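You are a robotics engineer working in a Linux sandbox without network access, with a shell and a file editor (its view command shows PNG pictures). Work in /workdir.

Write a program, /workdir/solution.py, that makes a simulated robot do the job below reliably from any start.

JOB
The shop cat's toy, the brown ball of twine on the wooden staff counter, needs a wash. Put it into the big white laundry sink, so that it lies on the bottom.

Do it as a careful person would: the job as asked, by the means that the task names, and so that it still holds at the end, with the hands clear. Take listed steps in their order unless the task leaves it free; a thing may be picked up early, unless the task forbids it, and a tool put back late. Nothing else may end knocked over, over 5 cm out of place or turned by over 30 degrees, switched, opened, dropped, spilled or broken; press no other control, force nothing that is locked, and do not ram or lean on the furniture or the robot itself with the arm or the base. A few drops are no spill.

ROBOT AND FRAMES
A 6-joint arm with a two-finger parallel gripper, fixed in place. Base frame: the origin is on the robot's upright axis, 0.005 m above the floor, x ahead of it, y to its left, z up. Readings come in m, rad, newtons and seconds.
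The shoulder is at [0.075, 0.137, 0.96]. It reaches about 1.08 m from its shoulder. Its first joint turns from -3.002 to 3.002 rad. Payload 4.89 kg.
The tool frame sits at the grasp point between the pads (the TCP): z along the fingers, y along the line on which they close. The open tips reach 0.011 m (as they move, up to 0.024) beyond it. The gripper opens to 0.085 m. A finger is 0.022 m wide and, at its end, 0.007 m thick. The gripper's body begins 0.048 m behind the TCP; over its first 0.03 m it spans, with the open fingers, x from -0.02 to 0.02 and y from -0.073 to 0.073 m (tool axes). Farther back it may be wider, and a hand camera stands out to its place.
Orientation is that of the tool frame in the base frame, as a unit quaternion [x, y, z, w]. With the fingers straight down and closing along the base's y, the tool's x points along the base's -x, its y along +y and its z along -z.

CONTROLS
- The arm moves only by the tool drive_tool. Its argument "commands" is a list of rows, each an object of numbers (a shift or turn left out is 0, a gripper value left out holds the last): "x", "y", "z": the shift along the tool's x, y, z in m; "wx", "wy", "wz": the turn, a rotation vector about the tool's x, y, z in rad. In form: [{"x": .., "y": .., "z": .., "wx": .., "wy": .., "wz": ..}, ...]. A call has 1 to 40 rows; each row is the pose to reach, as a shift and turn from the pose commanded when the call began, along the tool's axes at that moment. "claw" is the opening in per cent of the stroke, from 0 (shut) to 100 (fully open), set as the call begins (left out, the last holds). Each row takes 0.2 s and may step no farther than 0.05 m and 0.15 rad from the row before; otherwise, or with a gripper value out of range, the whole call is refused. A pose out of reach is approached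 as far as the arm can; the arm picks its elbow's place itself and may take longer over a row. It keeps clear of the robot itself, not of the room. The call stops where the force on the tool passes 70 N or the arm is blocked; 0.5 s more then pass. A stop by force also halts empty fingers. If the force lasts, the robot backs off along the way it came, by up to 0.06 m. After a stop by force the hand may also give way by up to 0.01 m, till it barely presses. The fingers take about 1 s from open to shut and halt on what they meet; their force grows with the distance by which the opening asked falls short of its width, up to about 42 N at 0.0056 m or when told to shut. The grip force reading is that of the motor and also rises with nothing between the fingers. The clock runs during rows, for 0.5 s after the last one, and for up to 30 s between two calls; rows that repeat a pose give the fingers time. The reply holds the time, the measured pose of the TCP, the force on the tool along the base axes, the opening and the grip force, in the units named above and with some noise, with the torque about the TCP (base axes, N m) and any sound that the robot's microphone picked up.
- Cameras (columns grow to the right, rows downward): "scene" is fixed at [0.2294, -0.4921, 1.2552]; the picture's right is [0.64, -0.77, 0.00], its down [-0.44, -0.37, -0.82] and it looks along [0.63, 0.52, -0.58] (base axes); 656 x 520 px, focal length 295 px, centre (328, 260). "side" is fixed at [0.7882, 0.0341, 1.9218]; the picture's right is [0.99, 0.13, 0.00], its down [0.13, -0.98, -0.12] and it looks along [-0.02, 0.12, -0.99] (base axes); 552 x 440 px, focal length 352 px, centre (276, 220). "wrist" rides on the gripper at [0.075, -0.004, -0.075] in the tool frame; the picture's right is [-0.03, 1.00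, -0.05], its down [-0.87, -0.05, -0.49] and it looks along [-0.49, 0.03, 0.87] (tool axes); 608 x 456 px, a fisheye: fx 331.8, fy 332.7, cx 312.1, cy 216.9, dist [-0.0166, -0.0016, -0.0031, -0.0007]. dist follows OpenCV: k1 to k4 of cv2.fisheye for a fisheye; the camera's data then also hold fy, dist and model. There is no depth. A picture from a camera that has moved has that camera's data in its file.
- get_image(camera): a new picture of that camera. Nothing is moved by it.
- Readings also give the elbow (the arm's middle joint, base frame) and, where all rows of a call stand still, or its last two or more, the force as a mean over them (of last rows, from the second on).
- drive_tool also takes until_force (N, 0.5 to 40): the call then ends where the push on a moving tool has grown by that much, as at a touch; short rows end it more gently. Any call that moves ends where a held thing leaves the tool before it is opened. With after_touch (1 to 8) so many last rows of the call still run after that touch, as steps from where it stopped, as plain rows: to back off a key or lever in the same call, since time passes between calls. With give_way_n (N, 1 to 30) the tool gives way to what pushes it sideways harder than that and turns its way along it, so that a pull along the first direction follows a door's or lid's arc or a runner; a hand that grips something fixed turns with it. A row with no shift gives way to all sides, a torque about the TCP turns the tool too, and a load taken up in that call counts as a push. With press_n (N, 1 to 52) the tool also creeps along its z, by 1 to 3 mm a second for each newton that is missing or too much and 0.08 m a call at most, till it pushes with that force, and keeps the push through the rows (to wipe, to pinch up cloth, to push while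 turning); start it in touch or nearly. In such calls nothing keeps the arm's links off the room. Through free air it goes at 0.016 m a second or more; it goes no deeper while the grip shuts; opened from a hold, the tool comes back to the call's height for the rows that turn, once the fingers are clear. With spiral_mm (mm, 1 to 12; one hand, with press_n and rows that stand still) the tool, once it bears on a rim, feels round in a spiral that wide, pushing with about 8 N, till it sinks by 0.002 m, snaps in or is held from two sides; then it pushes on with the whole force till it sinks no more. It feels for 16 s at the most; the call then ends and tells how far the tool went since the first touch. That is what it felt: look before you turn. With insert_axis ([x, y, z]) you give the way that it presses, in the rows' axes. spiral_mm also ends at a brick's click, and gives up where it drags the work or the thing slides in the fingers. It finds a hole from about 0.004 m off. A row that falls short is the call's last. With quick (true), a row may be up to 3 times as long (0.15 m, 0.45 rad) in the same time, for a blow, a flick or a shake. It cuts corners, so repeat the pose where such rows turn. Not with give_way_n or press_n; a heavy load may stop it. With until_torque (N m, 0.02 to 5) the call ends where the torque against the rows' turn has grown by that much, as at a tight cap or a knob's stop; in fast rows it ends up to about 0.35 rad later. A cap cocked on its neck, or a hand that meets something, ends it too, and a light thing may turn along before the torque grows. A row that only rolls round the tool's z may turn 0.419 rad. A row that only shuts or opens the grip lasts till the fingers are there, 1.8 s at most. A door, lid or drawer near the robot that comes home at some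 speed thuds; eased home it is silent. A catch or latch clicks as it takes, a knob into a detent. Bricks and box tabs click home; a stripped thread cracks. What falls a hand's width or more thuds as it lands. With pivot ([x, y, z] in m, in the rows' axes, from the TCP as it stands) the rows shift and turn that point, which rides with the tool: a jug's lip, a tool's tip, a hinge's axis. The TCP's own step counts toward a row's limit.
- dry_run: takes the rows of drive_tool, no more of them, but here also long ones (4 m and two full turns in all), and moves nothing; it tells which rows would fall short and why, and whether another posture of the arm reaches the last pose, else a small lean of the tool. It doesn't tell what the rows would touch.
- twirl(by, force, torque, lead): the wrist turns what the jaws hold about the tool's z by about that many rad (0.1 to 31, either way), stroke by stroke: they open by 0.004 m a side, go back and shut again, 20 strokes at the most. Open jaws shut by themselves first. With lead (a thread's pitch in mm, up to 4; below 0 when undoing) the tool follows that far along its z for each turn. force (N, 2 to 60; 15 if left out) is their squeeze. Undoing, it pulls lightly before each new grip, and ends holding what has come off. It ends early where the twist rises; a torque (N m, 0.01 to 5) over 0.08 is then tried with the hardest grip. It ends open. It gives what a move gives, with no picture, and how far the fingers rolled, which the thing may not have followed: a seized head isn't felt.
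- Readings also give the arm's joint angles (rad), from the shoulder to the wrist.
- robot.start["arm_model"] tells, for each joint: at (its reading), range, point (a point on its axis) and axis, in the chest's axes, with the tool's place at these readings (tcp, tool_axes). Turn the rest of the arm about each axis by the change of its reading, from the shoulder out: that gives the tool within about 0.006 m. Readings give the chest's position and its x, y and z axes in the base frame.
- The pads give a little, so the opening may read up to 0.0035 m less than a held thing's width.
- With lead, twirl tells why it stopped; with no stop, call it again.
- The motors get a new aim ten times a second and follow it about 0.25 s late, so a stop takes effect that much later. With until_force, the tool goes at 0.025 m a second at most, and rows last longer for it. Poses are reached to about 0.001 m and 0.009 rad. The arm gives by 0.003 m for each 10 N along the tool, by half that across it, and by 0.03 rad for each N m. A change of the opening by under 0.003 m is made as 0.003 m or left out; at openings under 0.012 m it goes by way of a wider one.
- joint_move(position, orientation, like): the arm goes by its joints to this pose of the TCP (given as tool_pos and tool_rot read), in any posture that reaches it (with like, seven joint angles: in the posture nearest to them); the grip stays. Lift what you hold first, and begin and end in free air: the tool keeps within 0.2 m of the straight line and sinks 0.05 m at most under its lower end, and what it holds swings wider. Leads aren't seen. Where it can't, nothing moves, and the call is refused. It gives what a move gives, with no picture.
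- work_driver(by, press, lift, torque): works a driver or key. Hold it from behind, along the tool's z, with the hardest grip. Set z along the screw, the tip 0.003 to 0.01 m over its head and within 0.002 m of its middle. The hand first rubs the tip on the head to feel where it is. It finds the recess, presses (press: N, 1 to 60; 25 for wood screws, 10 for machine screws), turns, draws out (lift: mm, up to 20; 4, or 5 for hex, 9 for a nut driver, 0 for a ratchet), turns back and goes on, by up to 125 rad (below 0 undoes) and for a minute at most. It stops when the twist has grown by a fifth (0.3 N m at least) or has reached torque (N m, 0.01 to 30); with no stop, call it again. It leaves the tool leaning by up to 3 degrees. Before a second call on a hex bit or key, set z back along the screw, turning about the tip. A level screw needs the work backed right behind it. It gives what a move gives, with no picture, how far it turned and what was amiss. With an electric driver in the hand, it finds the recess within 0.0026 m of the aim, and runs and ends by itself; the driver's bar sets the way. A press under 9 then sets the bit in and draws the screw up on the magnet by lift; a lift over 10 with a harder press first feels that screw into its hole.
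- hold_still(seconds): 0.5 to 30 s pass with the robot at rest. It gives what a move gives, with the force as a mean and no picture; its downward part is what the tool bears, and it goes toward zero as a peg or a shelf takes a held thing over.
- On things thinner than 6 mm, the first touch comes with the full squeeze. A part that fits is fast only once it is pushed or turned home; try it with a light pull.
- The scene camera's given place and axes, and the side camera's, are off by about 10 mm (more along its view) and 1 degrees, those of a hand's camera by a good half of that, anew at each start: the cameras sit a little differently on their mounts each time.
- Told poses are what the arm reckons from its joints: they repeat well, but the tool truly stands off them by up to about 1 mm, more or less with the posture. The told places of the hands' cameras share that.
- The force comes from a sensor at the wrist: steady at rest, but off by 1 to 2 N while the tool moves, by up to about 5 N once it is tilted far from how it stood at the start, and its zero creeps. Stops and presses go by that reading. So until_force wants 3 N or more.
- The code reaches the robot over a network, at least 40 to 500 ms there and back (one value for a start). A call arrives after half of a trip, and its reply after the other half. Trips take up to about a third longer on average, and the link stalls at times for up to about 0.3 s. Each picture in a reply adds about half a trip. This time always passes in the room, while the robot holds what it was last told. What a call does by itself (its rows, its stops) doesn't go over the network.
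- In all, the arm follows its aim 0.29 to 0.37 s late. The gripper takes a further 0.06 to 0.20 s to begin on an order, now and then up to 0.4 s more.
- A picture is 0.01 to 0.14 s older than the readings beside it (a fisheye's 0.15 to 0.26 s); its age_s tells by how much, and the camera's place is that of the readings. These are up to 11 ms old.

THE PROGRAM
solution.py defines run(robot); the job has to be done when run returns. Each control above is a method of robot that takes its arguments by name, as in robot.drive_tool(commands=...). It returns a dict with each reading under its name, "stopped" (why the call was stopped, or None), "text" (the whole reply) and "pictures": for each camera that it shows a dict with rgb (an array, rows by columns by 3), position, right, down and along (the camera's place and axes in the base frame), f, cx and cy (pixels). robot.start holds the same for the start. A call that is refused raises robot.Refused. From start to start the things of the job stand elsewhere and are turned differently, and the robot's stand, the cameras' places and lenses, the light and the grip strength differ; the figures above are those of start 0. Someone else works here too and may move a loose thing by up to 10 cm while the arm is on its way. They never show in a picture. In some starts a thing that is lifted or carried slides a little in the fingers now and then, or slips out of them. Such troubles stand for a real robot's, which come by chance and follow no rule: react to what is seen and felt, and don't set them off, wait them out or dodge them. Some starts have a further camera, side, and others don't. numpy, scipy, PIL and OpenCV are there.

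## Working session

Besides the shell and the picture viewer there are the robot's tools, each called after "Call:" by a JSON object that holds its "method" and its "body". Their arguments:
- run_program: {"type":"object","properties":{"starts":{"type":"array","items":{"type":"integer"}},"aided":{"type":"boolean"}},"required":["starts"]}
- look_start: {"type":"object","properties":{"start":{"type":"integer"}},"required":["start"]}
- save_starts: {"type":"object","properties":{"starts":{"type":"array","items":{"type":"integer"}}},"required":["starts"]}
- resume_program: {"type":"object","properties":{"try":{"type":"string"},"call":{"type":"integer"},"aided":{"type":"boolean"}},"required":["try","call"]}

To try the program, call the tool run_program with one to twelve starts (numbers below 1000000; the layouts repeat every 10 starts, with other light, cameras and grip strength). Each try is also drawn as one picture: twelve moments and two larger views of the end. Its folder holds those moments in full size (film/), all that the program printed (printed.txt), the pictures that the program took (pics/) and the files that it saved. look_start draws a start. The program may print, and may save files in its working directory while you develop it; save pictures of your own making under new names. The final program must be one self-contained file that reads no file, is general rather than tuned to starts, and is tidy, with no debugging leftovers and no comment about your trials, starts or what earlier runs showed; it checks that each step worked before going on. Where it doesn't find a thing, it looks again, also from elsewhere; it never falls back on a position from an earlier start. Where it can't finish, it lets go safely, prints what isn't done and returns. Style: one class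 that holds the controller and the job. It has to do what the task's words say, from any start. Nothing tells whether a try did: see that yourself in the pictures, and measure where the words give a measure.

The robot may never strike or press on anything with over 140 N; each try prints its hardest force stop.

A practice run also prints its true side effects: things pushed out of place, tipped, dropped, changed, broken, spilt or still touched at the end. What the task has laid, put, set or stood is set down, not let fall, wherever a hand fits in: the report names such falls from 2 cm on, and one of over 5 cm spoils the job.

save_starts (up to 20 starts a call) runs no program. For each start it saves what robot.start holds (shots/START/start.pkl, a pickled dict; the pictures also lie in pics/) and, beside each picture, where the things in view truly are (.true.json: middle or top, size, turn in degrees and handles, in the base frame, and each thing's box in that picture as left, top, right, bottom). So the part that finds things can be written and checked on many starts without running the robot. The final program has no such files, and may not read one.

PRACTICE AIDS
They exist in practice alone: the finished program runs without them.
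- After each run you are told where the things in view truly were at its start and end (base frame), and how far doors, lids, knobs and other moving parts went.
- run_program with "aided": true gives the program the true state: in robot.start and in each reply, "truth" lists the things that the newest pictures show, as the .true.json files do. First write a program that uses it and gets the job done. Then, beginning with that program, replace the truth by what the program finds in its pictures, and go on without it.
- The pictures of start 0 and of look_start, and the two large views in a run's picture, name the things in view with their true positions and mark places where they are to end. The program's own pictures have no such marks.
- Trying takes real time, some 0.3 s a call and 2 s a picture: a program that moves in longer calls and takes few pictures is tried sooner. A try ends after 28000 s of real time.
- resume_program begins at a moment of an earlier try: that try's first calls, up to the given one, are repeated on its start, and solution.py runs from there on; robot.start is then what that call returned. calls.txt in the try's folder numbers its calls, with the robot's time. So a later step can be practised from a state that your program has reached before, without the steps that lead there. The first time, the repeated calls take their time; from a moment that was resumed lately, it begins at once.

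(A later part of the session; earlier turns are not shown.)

View /workdir/v/m.png

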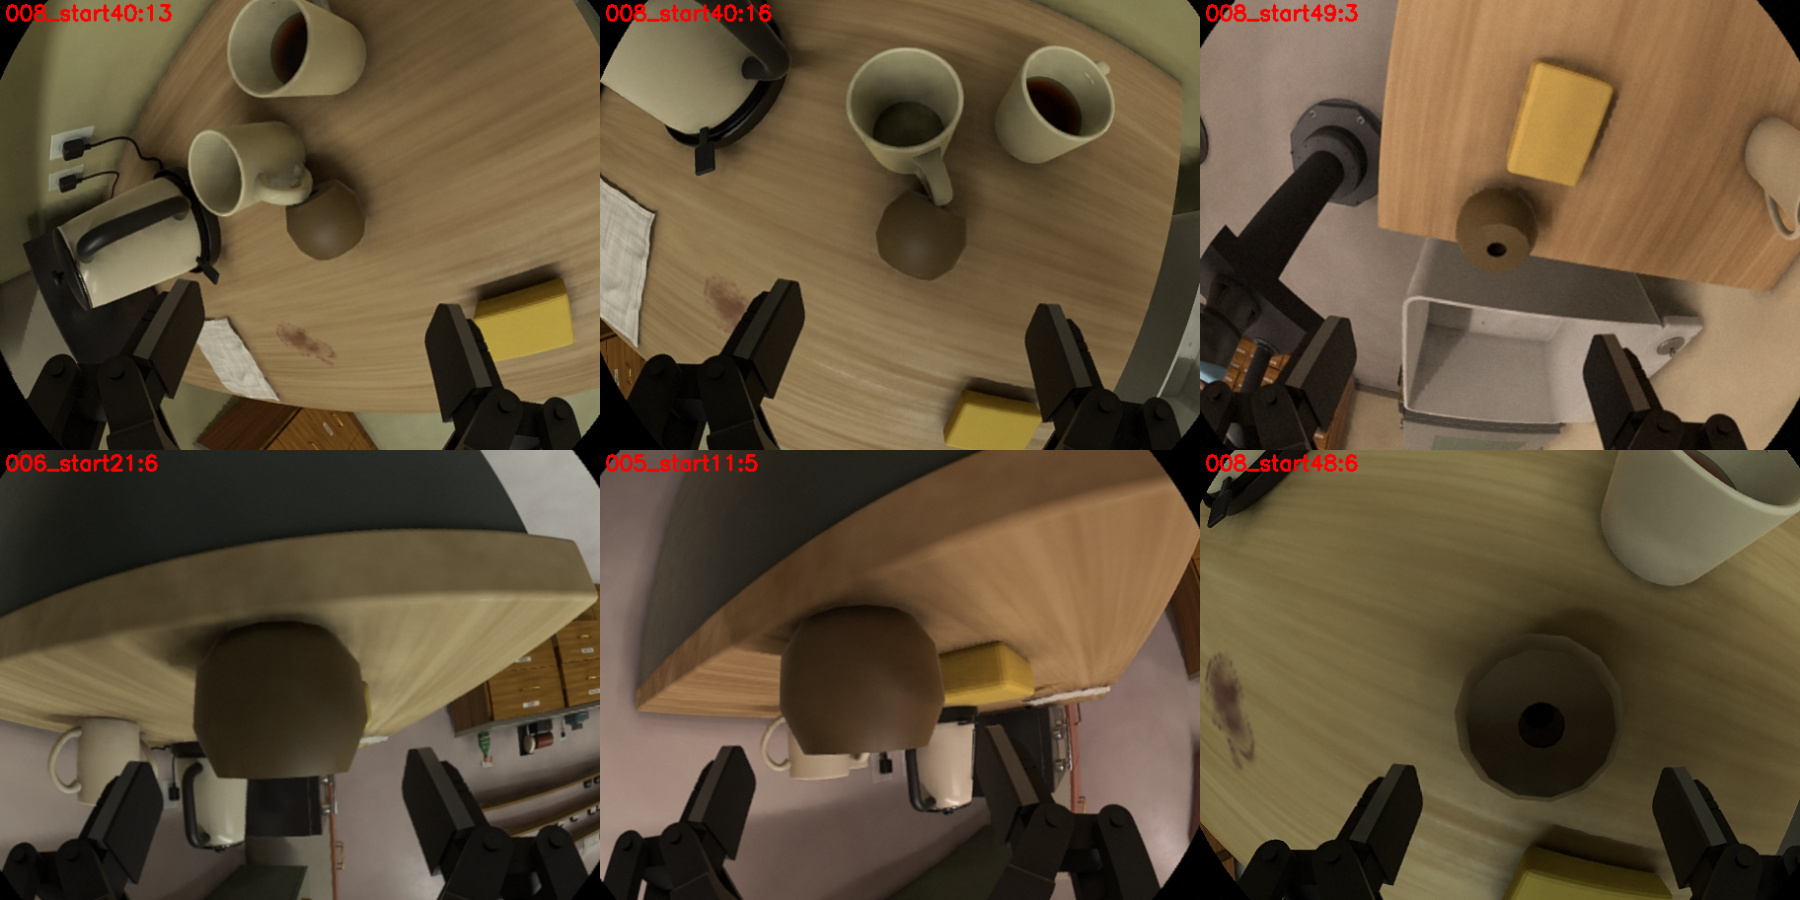

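```bash
cd /workdir && cat build.sh && wc -l parts/* && cat parts/00_head.py parts/10_funcs.py parts/20_class.py parts/30_cam.py
```

```text
cd /workdir
if [ "$1" = final ]; then cat parts/*.py | grep -v '# DEV$' > solution.py; else cat parts/*.py devtail.py > solution.py; fi
cat parts/*.py devtail.py > devsol.py
   74 parts/00_head.py
   36 parts/10_funcs.py
   23 parts/20_class.py
   60 parts/30_cam.py
  184 parts/40_room.py
  203 parts/50_ball.py
  175 parts/60_arm.py
  184 parts/80_job.py
  939 total
"""Put the ball of twine from the wooden counter onto the bottom of the laundry sink.

The outlines of sink and counter are fitted to the pictures, which gives their place, turn and
size and corrects the cameras' mounts. The ball is found by its colour and measured by its
outline. Every move is checked against the furniture and the things on the counter, and the
ball is set down by touch.
"""
import itertools

import cv2
import numpy as np
from scipy import ndimage
from scipy.optimize import least_squares
from scipy.spatial import cKDTree
from scipy.spatial.transform import Rotation

# The furniture's shape, in metres at its nominal size, in the "room frame": from the middle of
# the sink's bottom, u runs along the wall away from the counter, v toward the wall, w up.
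SINK_BOTTOM = 0.545  # above the base frame's origin
BASIN_U, BASIN_V = 0.252, 0.218
RIM_U, RIM_V, RIM_W, RIM_WIDTH = 0.273, 0.240, 0.310, 0.010
DRAIN, DRAIN_RING, DRAIN_FLANGE = np.array([0.0, 0.029, 0.006]), 0.0247, 0.045
COUNTER_END, COUNTER_FRONT, COUNTER_TOP, COUNTER_SLAB = -0.445, -0.263, 0.367, 0.033
WALL = 0.355
FURNITURE = np.array([  # boxes: lowest and highest corner
    [[-0.28, -0.247, -0.05], [0.28, WALL, 0.0]],  # sink: bottom
    [[-3.0, COUNTER_FRONT, -1.0], [COUNTER_END, WALL, COUNTER_TOP]],  # counter
    [[-0.28, -0.247, 0.0], [0.28, -BASIN_V, 0.314]],  # sink: front
    [[-0.28, BASIN_V, 0.0], [0.28, WALL, 0.33]],  # sink: back and ledge
    [[-0.28, -0.247, 0.0], [-BASIN_U, WALL, 0.314]],  # sink: left
    [[BASIN_U, -0.247, 0.0], [0.28, WALL, 0.314]],  # sink: right
    [[-0.09, 0.22, 0.3], [0.09, WALL, 0.67]],  # tap
    [[-0.19, 0.09, 0.52], [0.19, WALL, 0.67]],  # the sweep of its spout
    [[-3.0, -0.01, 0.88], [-0.43, WALL, 2.0]],  # wall cabinet
    [[0.41, 0.08, 0.77], [3.0, WALL, 2.0]],  # shelf
    [[0.41, -0.34, -1.0], [3.0, WALL, 0.33]],  # washing machines
    [[-3.0, 0.04, COUNTER_TOP], [-0.88, WALL, 0.64]],  # kettle
    [[-3.0, -0.15, COUNTER_TOP], [-1.15, WALL, 0.70]],  # microwave
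    [[-3.0, WALL, -1.0], [3.0, 1.0, 2.0]],  # wall
])

# The other loose things on the counter, and the box within which they may stand anywhere.
MUG_RADIUS, MUG_HEIGHT, SPONGE_HEIGHT = 0.039, 0.094, 0.03
HANDLE_MIDDLE, HANDLE_RADIUS = np.array([0.045, 0.0, 0.052]), 0.031
CLUTTER = np.array([[[-3.0, COUNTER_FRONT, 0.0], [COUNTER_END, WALL, COUNTER_TOP + MUG_HEIGHT + 0.012]]])

# The ball is a barrel with a dark hole along its axis: its nominal radius and, as parts of the
# radius, its half height and the radii of its flat ends and of the hole.
BALL_RADIUS, BALL_HALF_HEIGHT, BALL_END, BALL_HOLE = 0.035, 0.78, 0.68, 0.2

# The arm: link lengths, and offsets along the shoulder's axis.
UPPER_ARM, FOREARM, WRIST_LINK, HAND = 0.425, 0.392, 0.100, 0.242
UPPER_ARM_OFFSET, FOREARM_OFFSET, WRIST_OFFSET = 0.138, 0.007, 0.134
JOINT_RANGE = np.array([[-2.2, -0.3, 0.1, 0.5, 0.5, -3.0], [2.2, 1.9, 2.3, 4.0, 2.35, 3.0]])

# The open gripper and its camera in the tool frame; spheres are x, y, z and radius.
STROKE = 0.0853
PAD_HALF_WIDTH, PAD_TIP = 0.011, 0.0105
FINGERTIPS = np.array([[x, side * y, z, radius] for side in (-1, 1) for x, y, z, radius in (
    (-0.006, 0.046, 0.008, 0.006), (0.006, 0.046, 0.008, 0.006), (-0.005, 0.048, -0.004, 0.007),
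    (0.005, 0.048, -0.004, 0.007), (0.0, 0.048, -0.018, 0.011), (0.0, 0.052, -0.034, 0.015))])
KNUCKLES = np.array([[0.0, side * y, z, radius] for side in (-1, 1) for y, z, radius in (
    (0.056, -0.050, 0.019), (0.036, -0.060, 0.019), (0.052, -0.072, 0.022), (0.040, -0.095, 0.026))])
PALM = np.array([[0.0, 0.0, -0.080, 0.032], [0.0, 0.0, -0.110, 0.042]])
CAMERA = np.array([[0.052, 0.0, -0.105, 0.020], [0.085, 0.0, -0.088, 0.034]])
GRIPPER = np.vstack([FINGERTIPS, KNUCKLES, PALM, CAMERA])

HOVER = 0.175  # height of the TCP over the counter at which a held ball clears the loose things
STANDOFF = 0.06  # distance from the ball's middle at which the last picture before a grasp is taken
SINK_LOOK, COUNTER_LOOK, CLOSE_LOOK = (0.55, 0.62), (0.42, 0.48), (0.28, 0.36)  # the camera's distances
ATTEMPTS = 10
UP = np.array([0.0, 0.0, 1.0])


def turn(rotvec):
    """Rotation matrix of a rotation vector."""
    return Rotation.from_rotvec(rotvec).as_matrix()


def unit(vectors):
    return vectors / (np.linalg.norm(vectors, axis=-1, keepdims=True) + 1e-12)


def sample(image, pixels):
    """Values of a float image at (column, row) places of any shape; NaN outside it."""
    flat = np.clip(np.nan_to_num(pixels, nan=-9.0), -9, 9000).reshape(-1, 2).astype(np.float32)
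    count = len(flat)
    flat = np.pad(flat, ((0, 1024 - count % 1024), (0, 0))).reshape(-1, 1024, 2)
    values = cv2.remap(image, flat, None, cv2.INTER_LINEAR, borderValue=(np.nan,) * 4)
    return values.reshape((-1,) + image.shape[2:])[:count].reshape(pixels.shape[:-1] + image.shape[2:])


def lattice(*axes):
    """All combinations of the axes' values, as an array of points."""
    return np.stack(np.meshgrid(*axes, indexing="ij"), axis=-1)


def dot(a, b):
    return np.sum(a * b, axis=-1)


def shortfall(values, wanted):
    return np.maximum(wanted - values, 0)


def soften(errors):
    """Residuals whose squares grow only slowly for outliers."""
    return np.sign(errors) * np.sqrt(np.log1p(errors * errors))


class TwineJob:
    """Sees, plans and drives the arm.

    A pose is a pair: the TCP's position and the tool's axes. A ball is an array: its middle,
    radius, half height, and the bearing and the lean of its axis. A step that fails raises
    RuntimeError, and the job is taken up again with a fresh look.
    """

    def __init__(self, robot):
        self.robot = robot
        self.state = robot.start
        self.shoulder = np.add(robot.start["chest position"], robot.start["arm_model"]["point"][0])
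        self.mount = {name: np.zeros(6) for name in robot.start["pictures"]}  # shift and turn
        self.room = None  # x, y, z, yaw and scale of the room frame
        self.calibrated = False
        self.held = None  # the ball in the fingers, as it lay, and the pose it was taken at
        self.bumps = []  # closing directions with which the hand met something on its way down
        self.way_out = []  # TCP positions that lead from a tight place back to free air
        wrist = robot.start["pictures"]["wrist"]
        position, axes = self.pose()
        self.camera_place = (wrist["position"] - position) @ axes
        self.camera_axes = np.array([wrist["right"], wrist["down"], wrist["along"]]) @ axes

    # ------------------------------------------------------------------ cameras

    def make_view(self, name, reply):
        """A picture with its camera's data and the images derived from it."""
        view = dict(reply["pictures"][name], name=name)
        view["axes"] = np.array([view["right"], view["down"], view["along"]], float)
        view["tool"] = self.pose()
        rgb = cv2.GaussianBlur(np.asarray(view["rgb"], np.float32), (0, 0), 0.7) + 6.0
        view["light"] = np.log(rgb.mean(axis=2))
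        view["warmth"] = (rgb[..., 0] - rgb[..., 2]) / (rgb[..., 0] + rgb[..., 2] + 20.0)
        if name == "wrist":
            red, green, blue = cv2.split(np.log(cv2.GaussianBlur(rgb, (0, 0), 0.9) + 8.0))
            view["colour"] = np.dstack([green, red - green, green - blue])
            position, axes = view["tool"]
            hand = GRIPPER[:-len(CAMERA)]
            view["colour"][self.cover(view, position + hand[:, :3] @ axes.T, hand[:, 3] + 0.003)] = np.nan
            view["colour"][ndimage.minimum_filter(ndimage.maximum_filter(rgb.max(axis=2), 9), 25) < 7] = np.nan
        return view

    def take_view(self, name="wrist"):
        self.state = self.robot.hold_still(seconds=0.5)  # a picture lags behind the readings
        return self.make_view(name, self.robot.get_image(camera=name))

    def project(self, view, points, mount=None):
        """Pixels of base-frame points; NaN where the camera faces away from them."""
        mount = self.mount[view["name"]] if mount is None else mount
        local = ((points - view["position"]) @ view["axes"].T - mount[:3]) @ turn(mount[3:])
        radius = np.hypot(local[..., 0], local[..., 1]) + 1e-12
        angle = np.arctan2(radius, local[..., 2])
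        gain = np.where(angle < 1.2, self.lens(view, angle) / radius, np.nan)
        return (local[..., :2] * gain[..., None] * [view["f"], view.get("fy", view["f"])]
                + [view["cx"] - 0.5, view["cy"] - 0.5])

    @staticmethod
    def lens(view, angle):
        """Distance from the picture's centre, in focal lengths, of a ray at this angle."""
        if view.get("model") != "fisheye":
            return np.tan(angle)
        return angle * np.polyval([*view["dist"][::-1], 1.0], angle * angle)

    def eye(self, view):
        return view["position"] + self.mount[view["name"]][:3] @ view["axes"]

    def facing_rings(self, view, centres, count):
        """Unit vectors all round the line of sight to each centre."""
        sight = unit(centres - self.eye(view))[..., None, :]
        first = unit(np.cross(sight, view["down"]))
        angles = np.linspace(0, 2 * np.pi, count, endpoint=False)[:, None]
        return np.cos(angles) * first + np.sin(angles) * np.cross(sight, first)

    def cover(self, view, centres, radii):
        """Mask of the pixels that these spheres cover."""
        mask = np.zeros(view["light"].shape, np.uint8)
        rings = centres[:, None] + np.reshape(radii, (-1, 1, 1)) * self.facing_rings(view, centres, 16)
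        for ring in self.project(view, rings):
            ring = ring[np.isfinite(ring[:, 0])]
            if len(ring) > 2:
                cv2.fillPoly(mask, [np.round(ring).astype(np.int32)], 1)
        return mask > 0
```

```bash
cd /workdir && cat parts/40_room.py parts/50_ball.py
```

```text
    # ---------------------------------------------------------------- furniture

    def to_base(self, points, room=None):
        room = self.room if room is None else room
        return room[:3] + room[4] * np.asarray(points) @ turn(UP * room[3]).T

    def to_room(self, points, room=None):
        room = self.room if room is None else room
        return (points - room[:3]) @ turn(UP * room[3]) / room[4]

    @staticmethod
    def edge(start, end, count):
        """Points on a straight edge, each with the direction to its left."""
        left = np.cross(UP, unit(np.subtract(end, start)))
        return np.hstack([np.linspace(start, end, count), np.tile(left, (count, 1))])

    def outlines(self, eye):
        """Points and inward directions of the rim, the counter's edge and the drain's ring."""
        u, v, w = RIM_U, RIM_V, RIM_W
        rim = np.vstack([self.edge([-u, v - 0.04, w], [-u, 0.04 - v, w], 14),
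                         self.edge([0.04 - u, -v, w], [u - 0.04, -v, w], 16),
                         self.edge([u, 0.04 - v, w], [u, v - 0.04, w], 14)])
        u, v = COUNTER_END, COUNTER_FRONT
        front = COUNTER_TOP - COUNTER_SLAB * (eye[1] < v)
        end = COUNTER_TOP - COUNTER_SLAB * (eye[0] > u)
        counter = np.vstack([self.edge([u - 0.55, v, front], [u - 0.02, v, front], 16),
                             self.edge([u, v + 0.02, end], [u, WALL - 0.08, end], 16)])
        angles = np.linspace(0, 2 * np.pi, 12, endpoint=False)
        out = np.column_stack([np.cos(angles), np.sin(angles), 0 * angles])
        return {"rim": rim, "counter": counter, "drain": np.hstack([DRAIN + DRAIN_RING * out, -out])}

    def guess_rooms(self, views, count=8):
        """Coarse search over place, turn and size for the rim and the counter's corner."""
        cell, bins, reach, border = 0.015, 24, 80, 80
        axis = (np.arange(-3 * (reach + border), 3 * (reach + border)) - 1) * cell / 3
        near = np.abs(axis) < 1.5
        places = lattice(*[np.arange(-reach, reach) * cell] * 2)
        lines = self.outlines([0.0, -1.0])
        guesses = []
        for scale in np.arange(0.91, 1.1, 0.03):
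            plane = lattice(axis[near], axis[near], [scale * (SINK_BOTTOM + RIM_W + 0.008)])[:, :, 0]
            maps = {kind: np.zeros((bins, len(axis), len(axis)), np.float32) for kind in ("rim", "counter")}
            for view in views:
                pixels = self.project(view, plane)
                light, warmth = (cv2.GaussianBlur(sample(view[key], pixels), (0, 0), 1.2)
                                 for key in ("light", "warmth"))
                xx, xy = np.gradient(np.gradient(light, axis=0))
                yy = np.gradient(np.gradient(light, axis=1), axis=1)
                wx, wy = np.gradient(warmth)
                for k in range(bins):
                    c, s = np.float32([np.cos(2 * np.pi * k / bins), np.sin(2 * np.pi * k / bins)])
                    ridge = (-(c * c * xx + 2 * c * s * xy + s * s * yy)
                             - 2 * np.abs(c * s * (yy - xx) + (c * c - s * s) * xy))
                    step = c * wx + s * wy - 2 * np.abs(c * wy - s * wx)
                    for kind, strength in (("rim", ridge / 0.025), ("counter", step / 0.02)):
                        strength = np.minimum(np.fmax(strength, 0), 1)
                        maps[kind][k][np.ix_(near, near)] += cv2.blur(cv2.dilate(strength, np.ones((7, 7))), (5, 5))
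            maps = {kind: stack[:, 1::3, 1::3].copy() for kind, stack in maps.items()}
            for yaw in np.radians(np.arange(0, 360, 3)):
                axes = turn(UP * yaw)[:2, :2]
                total = np.zeros(places.shape[:2], np.float32)
                for kind, stack in maps.items():
                    for line in lines[kind][::2]:
                        i, j = border + np.round(scale * axes @ line[:2] / cell).astype(int)
                        k = round((yaw + np.arctan2(line[4], line[3])) * bins / (2 * np.pi)) % bins
                        total += stack[k, i:i + 2 * reach, j:j + 2 * reach]
                total[places @ axes[:, 1] < RIM_V] = 0  # the robot stands in front of the sink
                best = np.unravel_index(total.argmax(), total.shape)
                guesses.append((total[best], np.array([*places[best], scale * SINK_BOTTOM, yaw, scale])))
        chosen = []
        for _, room in sorted(guesses, key=lambda guess: -guess[0]):
            corners = self.to_base(lines["rim"][::14, :3], room)
            if all(np.abs(corners - other).max() > 0.05 for other, _ in chosen):
                chosen.append((corners, room))
            if len(chosen) == count:
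                break
        return [room for _, room in chosen]

    def trace(self, view, kind, points, across, along, reach):
        """Look for an outline within `reach` pixels of where its points should appear.

        Returns which points were found, their pixels and the outline's normals in the picture.
        """
        pixels = self.project(view, points)
        tangents = unit(self.project(view, points + 0.001 * along) - pixels)
        normals = tangents[:, ::-1] * [1, -1]
        gain = 1000 * np.sum((self.project(view, points + 0.001 * across) - pixels) * normals, axis=1)
        normals *= np.sign(gain)[:, None]
        offsets = np.arange(-reach, reach + 0.1, 0.25)

        def profile(key, shift):
            return sample(view[key], pixels[:, None] + (offsets + shift)[..., None] * normals[:, None])

        if kind == "counter":
            strength = (profile("warmth", 1.5) - profile("warmth", -1.5)) / 0.05
        elif kind == "ball":
            fall = profile("colour", -1.25) - profile("colour", 1.25)
            strength = np.maximum(fall[..., 0], -fall[..., 1] - fall[..., 2]) / 0.04
        elif kind == "hole":
            strength = (profile("colour", -1.25) - profile("colour", 1.25))[..., 0] / 0.2
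        elif kind == "pad":
            strength = (np.exp(profile("light", -1.0)) - np.exp(profile("light", 1.0))) / 15.0
        else:
            flank = np.maximum(1.8, 0.8 * RIM_WIDTH * np.abs(gain))[:, None]
            sides = np.array([profile("light", flank), profile("light", -flank)])
            contrast = (profile("light", 0.0) - sides) / (0.05 if kind == "rim" else -0.15)
            strength = 0.7 * contrast.min(axis=0) + 0.3 * contrast.mean(axis=0)
        strength = np.nan_to_num(strength)
        best = (strength * (1 - 0.5 * (offsets / reach) ** 2)).argmax(axis=1)
        found = (strength[np.arange(len(best)), best] > 1) & (np.abs(offsets[best]) < reach - 0.3)
        return found, (pixels + offsets[best, None] * normals)[found], normals[found]

    def trace_pads(self, view, reach):
        """The far edges and tips of the open pads, which tie the wrist camera to the tool."""
        side = [[-PAD_HALF_WIDTH, 0, z, 1, 0, 0, 0, 0, 1] for z in np.linspace(-0.022, 0.006, 8)]
        tip = [[x, 0, PAD_TIP, 0, 0, -1, 1, 0, 0] for x in np.linspace(-0.007, 0.007, 5)]
        edges = np.array(2 * (side + tip), float)
        edges[:, 1] = np.repeat([-0.5, 0.5], len(edges) // 2) * STROKE
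        position, axes = view["tool"]
        points = position + edges[:, :3] @ axes.T
        found, pixels, normals = self.trace(view, "pad", points, edges[:, 3:6] @ axes.T,
                                            edges[:, 6:] @ axes.T, reach)
        return points[found], pixels, normals

    def fit_room(self, views, room, reaches=(14, 8, 4, 2.5)):
        """Refine the room frame and the cameras' mounts; also count the outline points found."""
        names = sorted(self.mount)
        spread = np.concatenate([np.array([0.008, 0.008, 0.012, 0.012, 0.012, 0.012])
                                 * (0.55 if name == "wrist" else 1.0) for name in names])
        guess = np.concatenate([room] + [self.mount[name] for name in names])
        before = self.mount

        def mounts(x):
            return dict(zip(names, x[5:].reshape(-1, 6)))

        def misfit(x, matches, noise):
            errors = []
            for view, in_room, points, pixels, normals in matches:
                shown = self.project(view, self.to_base(points, x[:5]) if in_room else points,
                                     mounts(x)[view["name"]])
                errors.append(soften(np.nan_to_num(dot(shown - pixels, normals)) / noise))
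            return np.concatenate(errors + [x[5:] / spread, [(x[2] - SINK_BOTTOM * x[4]) / 0.007,
                                                             (x[4] - 1) / 0.07]])

        for reach in reaches:
            matches, counts = [], {"rim": 0, "counter": 0, "drain": 0}
            for view in views:
                parts = []
                for kind, lines in self.outlines(self.to_room(self.eye(view), guess[:5])).items():
                    across = lines[:, 3:] @ turn(UP * guess[3]).T
                    found, pixels, normals = self.trace(view, kind, self.to_base(lines[:, :3], guess[:5]),
                                                        across, np.cross(UP, across), reach)
                    parts.append((lines[found, :3], pixels, normals))
                    counts[kind] += found
                matches.append((view, True, *map(np.vstack, zip(*parts))))
                if view["name"] == "wrist":
                    matches.append((view, False, *self.trace_pads(view, 2.5 * reach)))
            guess = least_squares(misfit, guess, args=(matches, reach / 4), x_scale=0.01, max_nfev=8).x
            self.mount = mounts(guess)
        self.mount = before
        return guess[:5], mounts(guess), counts

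    def find_room(self):
        """Find the sink and the counter, looking round if need be, and measure them from close by."""
        views = [self.make_view(name, self.robot.start) for name in self.mount]
        for pan in (None, 0.0, -0.9, 0.9):
            if pan is not None:
                folded = [pan, -0.25, 1.4, 1.15, np.pi / 2, 0.0]
                self.travel(np.linspace(self.solve_joints(*self.pose()), folded, 100))
                views = [view for view in views if view["name"] == "wrist"]
                views += [self.take_view(name) for name in self.mount]
            fits = [self.fit_room(views, guess) for guess in self.guess_rooms(views)]
            self.room, _, counts = max(fits, key=lambda fit: sum(map(np.sum, fit[2].values())))
            if np.mean(counts["rim"] > 0) < 0.7 or np.mean(counts["counter"] > 0) < 0.5:
                continue
            closer = [self.look_at(self.to_base([-0.1, 0.0, 0.2]), SINK_LOOK),
                      self.look_at(self.to_base([COUNTER_END - 0.17, 0.02, COUNTER_TOP]), COUNTER_LOOK)]
            self.room, mount, _ = self.fit_room(views + closer, self.room, (14, 8, 8, 4, 2.5, 2))
            _, _, counts = self.fit_room(closer, self.room)
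            if all(np.mean(count > 0) > 0.7 for count in counts.values()):
                self.mount, self.calibrated = mount, True
                return
        raise RuntimeError("the sink and the counter were not found")

    # ------------------------------------------------- the ball and its neighbours

    def in_sink(self, point):
        u, v, w = self.to_room(point)
        return abs(u) < RIM_U and abs(v) < RIM_V and w < RIM_W

    def counter_grid(self, cell, height=0.0):
        return self.to_base(lattice(COUNTER_END - np.arange(0, 0.7, cell), np.arange(COUNTER_FRONT, WALL, cell),
                                    [COUNTER_TOP + height])[:, :, 0])

    def surface(self, sink, cell):
        """Points all over the sink's bottom or the free part of the counter's top."""
        if sink:
            grid = self.to_base(lattice(np.arange(-BASIN_U, BASIN_U, cell), np.arange(-BASIN_V, BASIN_V, cell), [0.0]))
        else:
            grid = self.counter_grid(cell)
        return grid[self.gaps(grid + BALL_RADIUS * UP, 0.7 * BALL_RADIUS, FURNITURE) > 0]

    def tint(self, view, sink=False):
        """Lightness, redness and yellowness of each pixel, measured against those of the wood.

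        Exposure and cast change from picture to picture, so each one supplies its own reference:
        the wood itself, or the sink's white with the usual difference added.
        """
        colours = sample(view["colour"], self.project(view, self.surface(sink, 0.01)))
        colours = colours[np.isfinite(colours[:, 0])]
        if len(colours) < 100:
            return np.full_like(view["colour"], np.nan)
        return view["colour"] - np.median(colours, axis=0) - sink * np.float32([0.0, 0.14, 0.18])

    @staticmethod
    def brownness(tint):
        """0 for white, grey and black; 1 for tints nearly as warm as the wood's, or warmer."""
        light, red, yellow = np.moveaxis(tint, -1, 0)
        return (light > -2.0) * np.clip((red + yellow + 0.32) / 0.24, 0, 1)

    def ball_outlines(self, view, ball):
        """Points, inward directions and tangents of the ball's silhouette and of its hole."""
        centre, (radius, half, bearing, lean) = ball[:3], ball[3:]
        frame = Rotation.from_euler("ZY", [bearing, lean]).as_matrix()
        axis, sight = frame[:, 2], centre - self.eye(view)
        levels = np.linspace(-1, 1, 21)
        girths = radius * (1 - (1 - BALL_END) * levels ** 2)
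        ring = self.facing_rings(view, centre, 36)
        outward = unit(ring - radius * sight / (sight @ sight))
        radial = outward - np.outer(outward @ axis, axis)
        level = (np.outer(outward @ axis, half * levels)
                 + np.outer(np.linalg.norm(radial, axis=1), girths)).argmax(axis=1)
        points = centre + np.outer(half * levels[level], axis) + girths[level, None] * unit(radial)
        angles = np.linspace(0, 2 * np.pi, 16, endpoint=False)
        spokes = np.column_stack([np.cos(angles), np.sin(angles)]) @ frame[:, :2].T
        hole = centre - np.sign(sight @ axis) * half * axis + BALL_HOLE * radius * spokes
        return {"ball": (points, -outward, np.cross(unit(sight), ring)),
                "hole": (hole, -spokes, np.cross(axis, spokes))}

    def fit_ball(self, views, ball):
        """Fit the ball to its outlines; also gives the shares of silhouette and hole that were seen."""
        ground = self.to_base([0, 0, 0 if self.in_sink(ball[:3]) else COUNTER_TOP])[2]
        lean = ball[6]

        def misfit(x, matches, bearing):
            errors = [[(x[2] - x[3 if lean else 4] - ground) / 0.002, (x[3] - BALL_RADIUS * self.room[4]) / 0.002,
                       (x[4] / x[3] - BALL_HALF_HEIGHT) / 0.03, x[5] - bearing]]
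            for view, noise, traces in matches:
                outlines = self.ball_outlines(view, np.append(x, lean))
                for kind, (found, pixels, normals) in traces.items():
                    error = np.nan_to_num(dot(self.project(view, outlines[kind][0][found]) - pixels, normals))
                    errors.append(0.5 * soften(error / noise))
            return np.concatenate(errors)

        for part in (0.3, 0.2, 0.1, 0.06):
            matches = []
            for view in views:
                reach = max(2.0, part * ball[3] * view["f"] / np.linalg.norm(ball[:3] - self.eye(view)))
                matches.append((view, reach / 3, {kind: self.trace(view, kind, *outline, reach)
                                                  for kind, outline in self.ball_outlines(view, ball).items()}))
            fit = least_squares(misfit, ball[:6], args=(matches, ball[5]), x_scale=[0.01] * 5 + [1], max_nfev=6)
            ball = np.append(fit.x, lean)
        return ball, *(np.mean([traces[kind][0] for _, _, traces in matches]) for kind in ("ball", "hole"))

    def ball_candidates(self, view, tint, places):
        """The few places where something round, even and darker or browner than its ground lies."""
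        radius = BALL_RADIUS * self.room[4]
        centres = places + BALL_HALF_HEIGHT * radius * UP
        tops = centres + BALL_HALF_HEIGHT * radius * UP
        ring = radius * self.facing_rings(view, centres, 16)
        inner, outer, hole, end = (sample(tint, self.project(view, middles[:, None] + part * ring))
                                   for middles, part in ((centres, 0.75), (centres, 1.2), (tops, 0.0), (tops, 0.4)))
        contrast = np.maximum(outer[..., 0] - inner[..., 0], (inner - outer)[..., 1:].sum(axis=-1))
        seen = np.maximum(np.isfinite(contrast).sum(axis=1), 12)
        score = np.nansum(self.brownness(inner) * np.clip(contrast / 0.25, 0, 1), axis=1) / seen
        score += 0.5 * np.nan_to_num(self.brownness(end) * np.clip((end - hole)[..., 0], 0, 1)).mean(axis=1)
        for _ in range(3):
            if score.max() > 0.5:
                place = places[score.argmax()]
                score[np.linalg.norm(places - place, axis=1) < 1.5 * radius] = 0
                yield place

    def looks_like_twine(self, view, tint, ball, brownness):
        """Whether what fills this outline has the ball's size and is smooth, dark and of one brown."""
        slope = np.hypot(*np.gradient(np.exp(tint[..., 0])))
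        body = self.cover(view, ball[None, :3], 0.8 * ball[3]) & np.isfinite(slope + tint[..., 0])
        if body.sum() < 100 or abs(ball[3] / (BALL_RADIUS * self.room[4]) - 1) > 0.2:
            return False
        light, red, yellow = colour = np.median(tint[body], axis=0)
        roughness = np.median(slope[body]) * np.sqrt(body.sum())
        spread = np.ptp(np.percentile(tint[body][:, 1], [15, 85]))
        self.stats = (roughness, light, red, yellow, *np.subtract(*np.percentile(tint[body], [85, 15], 0)))  # DEV
        return (roughness < 1.0 and spread < 0.14 and light < 0.1 and yellow - red < 0.22
                and self.brownness(colour) > brownness)

    def spot_ball(self, view, sink):
        """The ball on the counter or in the sink, upright or on its side, or None if it isn't seen."""
        radius = BALL_RADIUS * self.room[4]
        half = BALL_HALF_HEIGHT * radius
        tint, ground = self.tint(view, sink), self.surface(sink, 0.006)
        for place in self.ball_candidates(view, tint, ground):
            ball, outline, hole = self.fit_ball([view], np.array([*place + half * UP, radius, half, 0, 0]))
            if outline > 0.55 and hole > 0.85 and self.looks_like_twine(view, tint, ball, 0.4):
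                return ball
        for mug in self.find_mugs([view]):  # without the hole to go by, a mug could pass for the ball
            tint[self.cover(view, mug + np.linspace(0.3, 0.9, 4)[:, None] * MUG_HEIGHT * UP, MUG_RADIUS)] = np.nan
        fits = [self.fit_ball([view], np.array([*place + radius * UP, radius, half, bearing, np.pi / 2]))
                for place in self.ball_candidates(view, tint, ground) for bearing in np.arange(6) * np.pi / 6]
        for ball, outline, hole in sorted(fits, key=lambda fit: -fit[1] - 0.3 * fit[2]):
            if outline > 0.8 and self.looks_like_twine(view, tint, ball, 0.75):
                self.cands.append((ball, sink, 0, outline, hole, *self.stats))  # DEV
                return ball
        return None

    def survey(self, sink):
        """Search the sink or the counter for the ball; gives it with the views that agree on it, or None."""
        spots = [[0.0, 0.0, 0.1] if sink else [COUNTER_END - along, 0.02, COUNTER_TOP]
                 for along in (0.17, 0.17, 0.4, 0.17)]
        view, views, missed, ball = self.take_view(), [], [], None
        for _ in range(12):
            found = self.spot_ball(view, sink)
            if found is not None:
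                if views and (np.linalg.norm(found[:3] - ball[:3]) > 0.015 or found[6] != ball[6]):
                    views = []
                views, ball = views + [view], found
                if len(views) >= (2 if sink else 3):
                    ball, outline, hole = self.fit_ball(views, ball)
                    self.note('joint', outline, hole)  # DEV
                    if outline + 0.3 * hole > 0.75:
                        return ball, views
                view = self.look_at(ball[:3], SINK_LOOK if sink else CLOSE_LOOK, views + missed[1:])
            elif spots:
                missed.append(view)
                view = self.look_at(self.to_base(spots.pop(0)), SINK_LOOK if sink else COUNTER_LOOK, views + missed[1:])
            else:
                break
        return None

    def find_mugs(self, views, cell=0.002):
        """Where mugs stand: their rims show as thin bright rings at the same place in all views."""
        rims = self.counter_grid(cell, MUG_HEIGHT)
        off = np.abs(np.linalg.norm(lattice(*[np.arange(-25, 26) * cell] * 2), axis=-1) - MUG_RADIUS + cell)
        ring, flanks = (band / band.sum() for band in (off < 0.0012, (off > 0.005) & (off < 0.01)))
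        votes, seen = 0.0, 0.0
        for view in views:
            light = sample(view["light"] + 0 * view["colour"][..., 0], self.project(view, rims))
            ridges = np.minimum(ndimage.white_tophat(np.nan_to_num(light), 5) / 0.1, 1)
            votes += cv2.dilate(cv2.filter2D(ridges, -1, ring - flanks, borderType=cv2.BORDER_CONSTANT), None)
            seen += cv2.filter2D(np.float32(np.isfinite(light)), -1, ring)
        score = cv2.blur(votes / np.maximum(seen, 0.8), (3, 3)) * (self.gaps(rims, MUG_RADIUS, FURNITURE) > -0.01)
        mugs = np.empty((0, 3))
        while score.max() > 0.27 + 0.18 / len(views):
            rim = rims[np.unravel_index(score.argmax(), score.shape)]
            score[np.linalg.norm(rims - rim, axis=-1) < 1.8 * MUG_RADIUS] = 0
            mugs = np.vstack([mugs, rim - MUG_HEIGHT * self.room[4] * UP])
        return mugs

    def find_sponge(self, ball, views):
        """Points of the counter under the yellow sponge."""
        feet, tops = (self.counter_grid(0.005, height) for height in (0.0, SPONGE_HEIGHT))
        votes = 0.0
        for view in views:
            yellow = self.tint(view) @ np.float32([0, -1, 1]) - 0.14
            yellow[self.cover(view, ball[None, :3], 1.1 * ball[3])] = np.nan
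            votes += np.nan_to_num(np.sign(sample(yellow, self.project(view, np.array([feet, tops]))).min(axis=0)))
        return feet[ndimage.binary_dilation(ndimage.binary_opening(votes > 0, iterations=2))]

    def outer_points(self, mugs, sponge, views):
        """Points all over the mugs and the sponge. A handle is assumed wherever no wood shows through."""
        spins = Rotation.from_rotvec(np.radians(np.arange(0, 360, 5))[:, None] * UP).as_matrix() * self.room[4]
        wall = np.linspace([MUG_RADIUS, 0, 0], [MUG_RADIUS, 0, MUG_HEIGHT], 16) @ spins
        angles = np.radians(np.arange(80, -90, -15))
        bow = np.column_stack([np.cos(angles), 0 * angles, np.sin(angles)])
        core, back = ((HANDLE_MIDDLE + radius * bow) @ spins for radius in (HANDLE_RADIUS - 0.004, HANDLE_RADIUS))
        paleness = [np.clip(self.tint(view) @ np.float32([0, -1, -0.3]) / 0.06, 0, 1) for view in views]
        parts = [sponge + height * self.room[4] * UP for height in np.linspace(0, SPONGE_HEIGHT, 4)]
        for mug in mugs:
            pale = np.array([sample(image, self.project(view, mug + core)) for image, view in zip(paleness, views)])
            support = np.nan_to_num(pale, nan=1.0).min(axis=0)[:, :8].mean(axis=1)
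            parts += [mug + wall, mug + back[ndimage.maximum_filter(support, 5, mode="wrap") >= 0.6 * support.max()]]
        return np.vstack([part.reshape(-1, 3) for part in parts])

    def newcomer(self, ball, known, view):
        """Whether this view shows a mug or the sponge close to the ball where none was known."""
        places = np.vstack([self.find_mugs([view]), self.find_sponge(ball, [view])])
        places = places[np.linalg.norm(places - ball[:3], axis=1) < 0.18]
        return bool(np.any(cKDTree(known).query(places)[0] > 0.02))
```

```bash
cd /workdir && cat parts/60_arm.py
```

```text
    # ---------------------------------------------------------------------- arm

    def pose(self):
        return np.array(self.state["tool_pos"]), Rotation.from_quat(self.state["tool_rot"]).as_matrix()

    def solve_joints(self, positions, axes):
        """The six joint angles, elbow up, for an array of poses; NaN where out of reach."""
        fingers = axes[..., 2]
        wrist = positions - HAND * fingers - self.shoulder
        with np.errstate(invalid="ignore"):
            pan = (np.arctan2(wrist[..., 1], wrist[..., 0])
                   - np.arcsin(WRIST_OFFSET / np.hypot(wrist[..., 0], wrist[..., 1])))
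            ahead = np.stack([np.cos(pan), np.sin(pan), 0 * pan], axis=-1)
            aside = np.cross(UP, ahead)
            link = unit(np.cross(fingers, aside))
            out, up = dot(wrist - WRIST_LINK * link, ahead), (wrist - WRIST_LINK * link)[..., 2]
            elbow = np.arccos((out ** 2 + up ** 2 - UPPER_ARM ** 2 - FOREARM ** 2) / (2 * UPPER_ARM * FOREARM))
            swing = np.arccos(dot(fingers, aside))
        lift = np.arctan2(out, up) - np.arctan2(FOREARM * np.sin(elbow), UPPER_ARM + FOREARM * np.cos(elbow))
        pitch = lift + elbow + np.arctan2(link[..., 2], dot(link, ahead))
        roll = np.arctan2(dot(axes[..., 1], link), -dot(axes[..., 0], link))
        return np.stack([pan, lift, elbow, pitch, swing, roll], axis=-1)

    def skeleton(self, joints):
        """For rows of joint angles: the tool's poses, and the links as (end, end, radius)."""
        pan, lift, elbow, pitch, swing, roll = joints.T[..., None]
        ahead = np.hstack([np.cos(pan), np.sin(pan), 0 * pan])
        aside = np.cross(UP, ahead)
        knee = self.shoulder + UPPER_ARM * (np.sin(lift) * ahead + np.cos(lift) * UP)
        cuff = knee + FOREARM * (np.sin(lift + elbow) * ahead + np.cos(lift + elbow) * UP)
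        link = np.cos(lift + elbow - pitch) * ahead - np.sin(lift + elbow - pitch) * UP
        wrist = cuff + WRIST_OFFSET * aside + WRIST_LINK * link
        z = np.cos(swing) * aside + np.sin(swing) * np.cross(aside, link)
        x = -np.cos(roll) * link - np.sin(roll) * np.cross(z, link)
        links = [(self.shoulder + UPPER_ARM_OFFSET * aside, knee + UPPER_ARM_OFFSET * aside, 0.06),
                 (knee, knee + 0.15 * aside, 0.065),
                 (knee + FOREARM_OFFSET * aside, cuff + FOREARM_OFFSET * aside, 0.045),
                 (cuff - 0.015 * aside, cuff + WRIST_OFFSET * aside, 0.046),
                 (wrist - (WRIST_LINK + 0.02) * link, wrist, 0.046),
                 (wrist - 0.02 * z, wrist + 0.11 * z, 0.044)]
        return wrist + HAND * z, np.stack([x, np.cross(z, x), z], axis=-1), links

    def spheres(self, joints):
        """Centres and radii of spheres that cover the gripper (first) and the arm."""
        positions, axes, links = self.skeleton(joints)
        centres = [positions[:, None] + np.einsum("nij,kj->nki", axes, GRIPPER[:, :3])]
        centres += [np.linspace(start, end, 8, axis=1) for start, end, _ in links]
        return np.hstack(centres), np.concatenate([GRIPPER[:, 3], np.repeat([link[2] for link in links], 8)])

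    def gaps(self, centres, radii, boxes):
        """Distance from each sphere to the nearest box."""
        points = self.to_room(centres)
        nearest = np.full(points.shape[:-1], np.inf)
        for low, high in boxes:
            beyond = np.maximum(low - points, points - high)
            distance = np.linalg.norm(np.maximum(beyond, 0), axis=-1) + np.minimum(beyond.max(axis=-1), 0)
            nearest = np.minimum(nearest, distance)
        return nearest * self.room[4] - radii

    def clearance(self, joints):
        """For rows of joint angles: the gap to the furniture and all that may be on the counter."""
        boxes = np.vstack([FURNITURE, CLUTTER])
        gap = self.gaps(*self.spheres(joints), boxes).min(axis=1)
        if self.held:
            gap = np.minimum(gap, self.gaps(self.skeleton(joints)[0], self.held[0][3], boxes))
        return gap

    @staticmethod
    def within_range(joints):
        return np.all((joints >= JOINT_RANGE[0]) & (joints <= JOINT_RANGE[1]), axis=-1)

    @staticmethod
    def strain(joints):
        """A cost for postures with the elbow nearly straight."""
        return 3 * shortfall(joints[..., 2], 0.45)

    def route(self, goal, margin=0.035):
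        """Joint angles along a clear way to the goal's, direct or by one detour; None if there is none."""
        start = self.solve_joints(*self.pose())
        needed = min(margin, self.clearance(np.array([start, goal])).min() - 0.004)
        position, axes, _ = self.skeleton(np.linspace(start, goal, 5))
        inward = unit((self.shoulder - position) * [1, 1, 0])
        detours = sorted(itertools.product((0, 0.07, 0.15, 0.3), (0, 0.04, 0.1, 0.2, -0.05)), key=np.linalg.norm)
        vias = np.vstack([self.solve_joints(position + back * inward + up * UP, axes)[[2, 1, 3, 0, 4]]
                          for back, up in detours])
        for via in [(start + goal) / 2, *vias[self.within_range(vias)]]:
            way = np.vstack([np.linspace(start, via, 100), np.linspace(via, goal, 100)])
            if self.clearance(way[::3]).min() >= needed:
                return way
        return None

    def rows(self, poses):
        """The poses as rows for drive_tool, with turns that run on smoothly past half a turn."""
        origin, frame = self.pose()
        rows, last = [], np.zeros(3)
        for position, axes in poses:
            rotvec = Rotation.from_matrix(frame.T @ axes).as_rotvec()
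            last = rotvec - 2 * np.pi * unit(rotvec) * (np.linalg.norm(rotvec - last) > np.pi)
            rows.append(dict(zip(("x", "y", "z", "wx", "wy", "wz"), map(float, [*(position - origin) @ frame, *last]))))
        return rows

    def drive(self, poses, **options):
        """Run through the poses, one row each. Tells whether the arm went all the way."""
        for first in range(0, len(poses), 36):
            part = poses[first:first + 36]
            self.state = self.robot.drive_tool(commands=self.rows(part), **options)
            if self.state["stopped"] or np.linalg.norm(self.pose()[0] - part[-1][0]) > 0.015:
                return False
        return True

    def travel(self, way, step=0.04):
        """Follow a way of joint angles at about `step` a row, easing in and out."""
        positions, axes, _ = self.skeleton(way)
        turns = Rotation.from_matrix(axes[:-1].transpose(0, 2, 1) @ axes[1:]).magnitude()
        effort = np.maximum(np.linalg.norm(np.diff(positions, axis=0), axis=1) / step, turns / 0.13)
        effort = np.concatenate([[0], np.cumsum(effort + 1e-9)])
        count = int(effort[-1]) + 3
        pace = np.minimum(np.minimum(np.arange(count, 0, -1), np.arange(1, count + 1)), 3)
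        marks = effort[-1] * np.cumsum(pace) / pace.sum()
        positions, axes, _ = self.skeleton(np.column_stack([np.interp(marks, effort, q) for q in way.T]))
        self.check_arrival(self.drive(list(zip(positions, axes))))

    def slide(self, target, step=0.025, **options):
        """Move the TCP in a straight line, keeping the tool's axes. Tells whether it got there."""
        origin, axes = self.pose()
        count = int(np.linalg.norm(target - origin) / step) + 1
        return self.drive([(point, axes) for point in np.linspace(origin, target, count + 1)[1:]], **options)

    def in_reach(self, way):
        """Whether the controller, which knows the robot's own body, can follow this way."""
        positions, axes, _ = self.skeleton(way[9::10])
        return "fall short" not in self.robot.dry_run(commands=self.rows(zip(positions, axes)))["text"]

    def go_to_best(self, joints, cost):
        """Travel to the cheapest of these postures that has a clear way; gives its index."""
        for index in np.argsort(cost)[:60]:
            way = self.route(joints[index]) if np.isfinite(cost[index]) else None
            if way is not None and self.in_reach(way):
                self.travel(way)
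                return index
            self.note('skipped', way is None, joints[index])  # DEV
        raise RuntimeError("the arm has no clear way to where it is needed")

    def back_out(self):
        """Leave a tight place by the way planned for it."""
        while self.way_out:
            self.check_arrival(self.slide(self.way_out[0]))
            self.way_out.pop(0)

    def check_arrival(self, arrived):
        if not arrived:
            raise RuntimeError(f"a move ended early ({self.state['stopped'] or 'out of reach'})")

    def set_claw(self, percent):
        self.state = self.robot.drive_tool(commands=[{"z": 0.0}] * 7, claw=percent)

    def look_at(self, target, distances, earlier=()):
        """Take a wrist picture of the target, from another side than the earlier views."""
        bearing, lean, roll, distance = lattice(
            np.radians(np.arange(0, 360, 30)), np.radians([12, 25, 38]),
            np.radians(np.arange(0, 360, 30)), distances).reshape(-1, 4).T
        camera = Rotation.from_euler("ZYZ", np.column_stack([bearing, np.pi - lean, roll])).as_matrix()
        eyes, axes = target - distance[:, None] * camera[..., 2], camera @ self.camera_axes
        joints = self.solve_joints(eyes - axes @ self.camera_place, axes)
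        cost = 0.1 * np.abs(joints - self.solve_joints(*self.pose())) @ [1, 1, 1, 1, 1, 0.6] + 1 + axes[:, 2, 2]
        cost += self.strain(joints)
        if earlier:
            seen_along = unit(target - np.array([self.eye(view) for view in earlier]))
            cost -= 1.5 * np.minimum(np.arccos(np.clip(camera[..., 2] @ seen_along.T, -1, 1)).min(axis=1), 0.9)
        if self.in_sink(target):  # from outside the opening, the walls would hide part of the bottom
            cost += 20 * np.maximum(np.abs(self.to_room(eyes)[:, :2]) - [BASIN_U, BASIN_V], 0).sum(axis=1)
        usable = self.within_range(joints)
        usable[usable] = self.clearance(joints[usable]) > 0.04
        self.go_to_best(joints[usable], cost[usable])
        return self.take_view()
```

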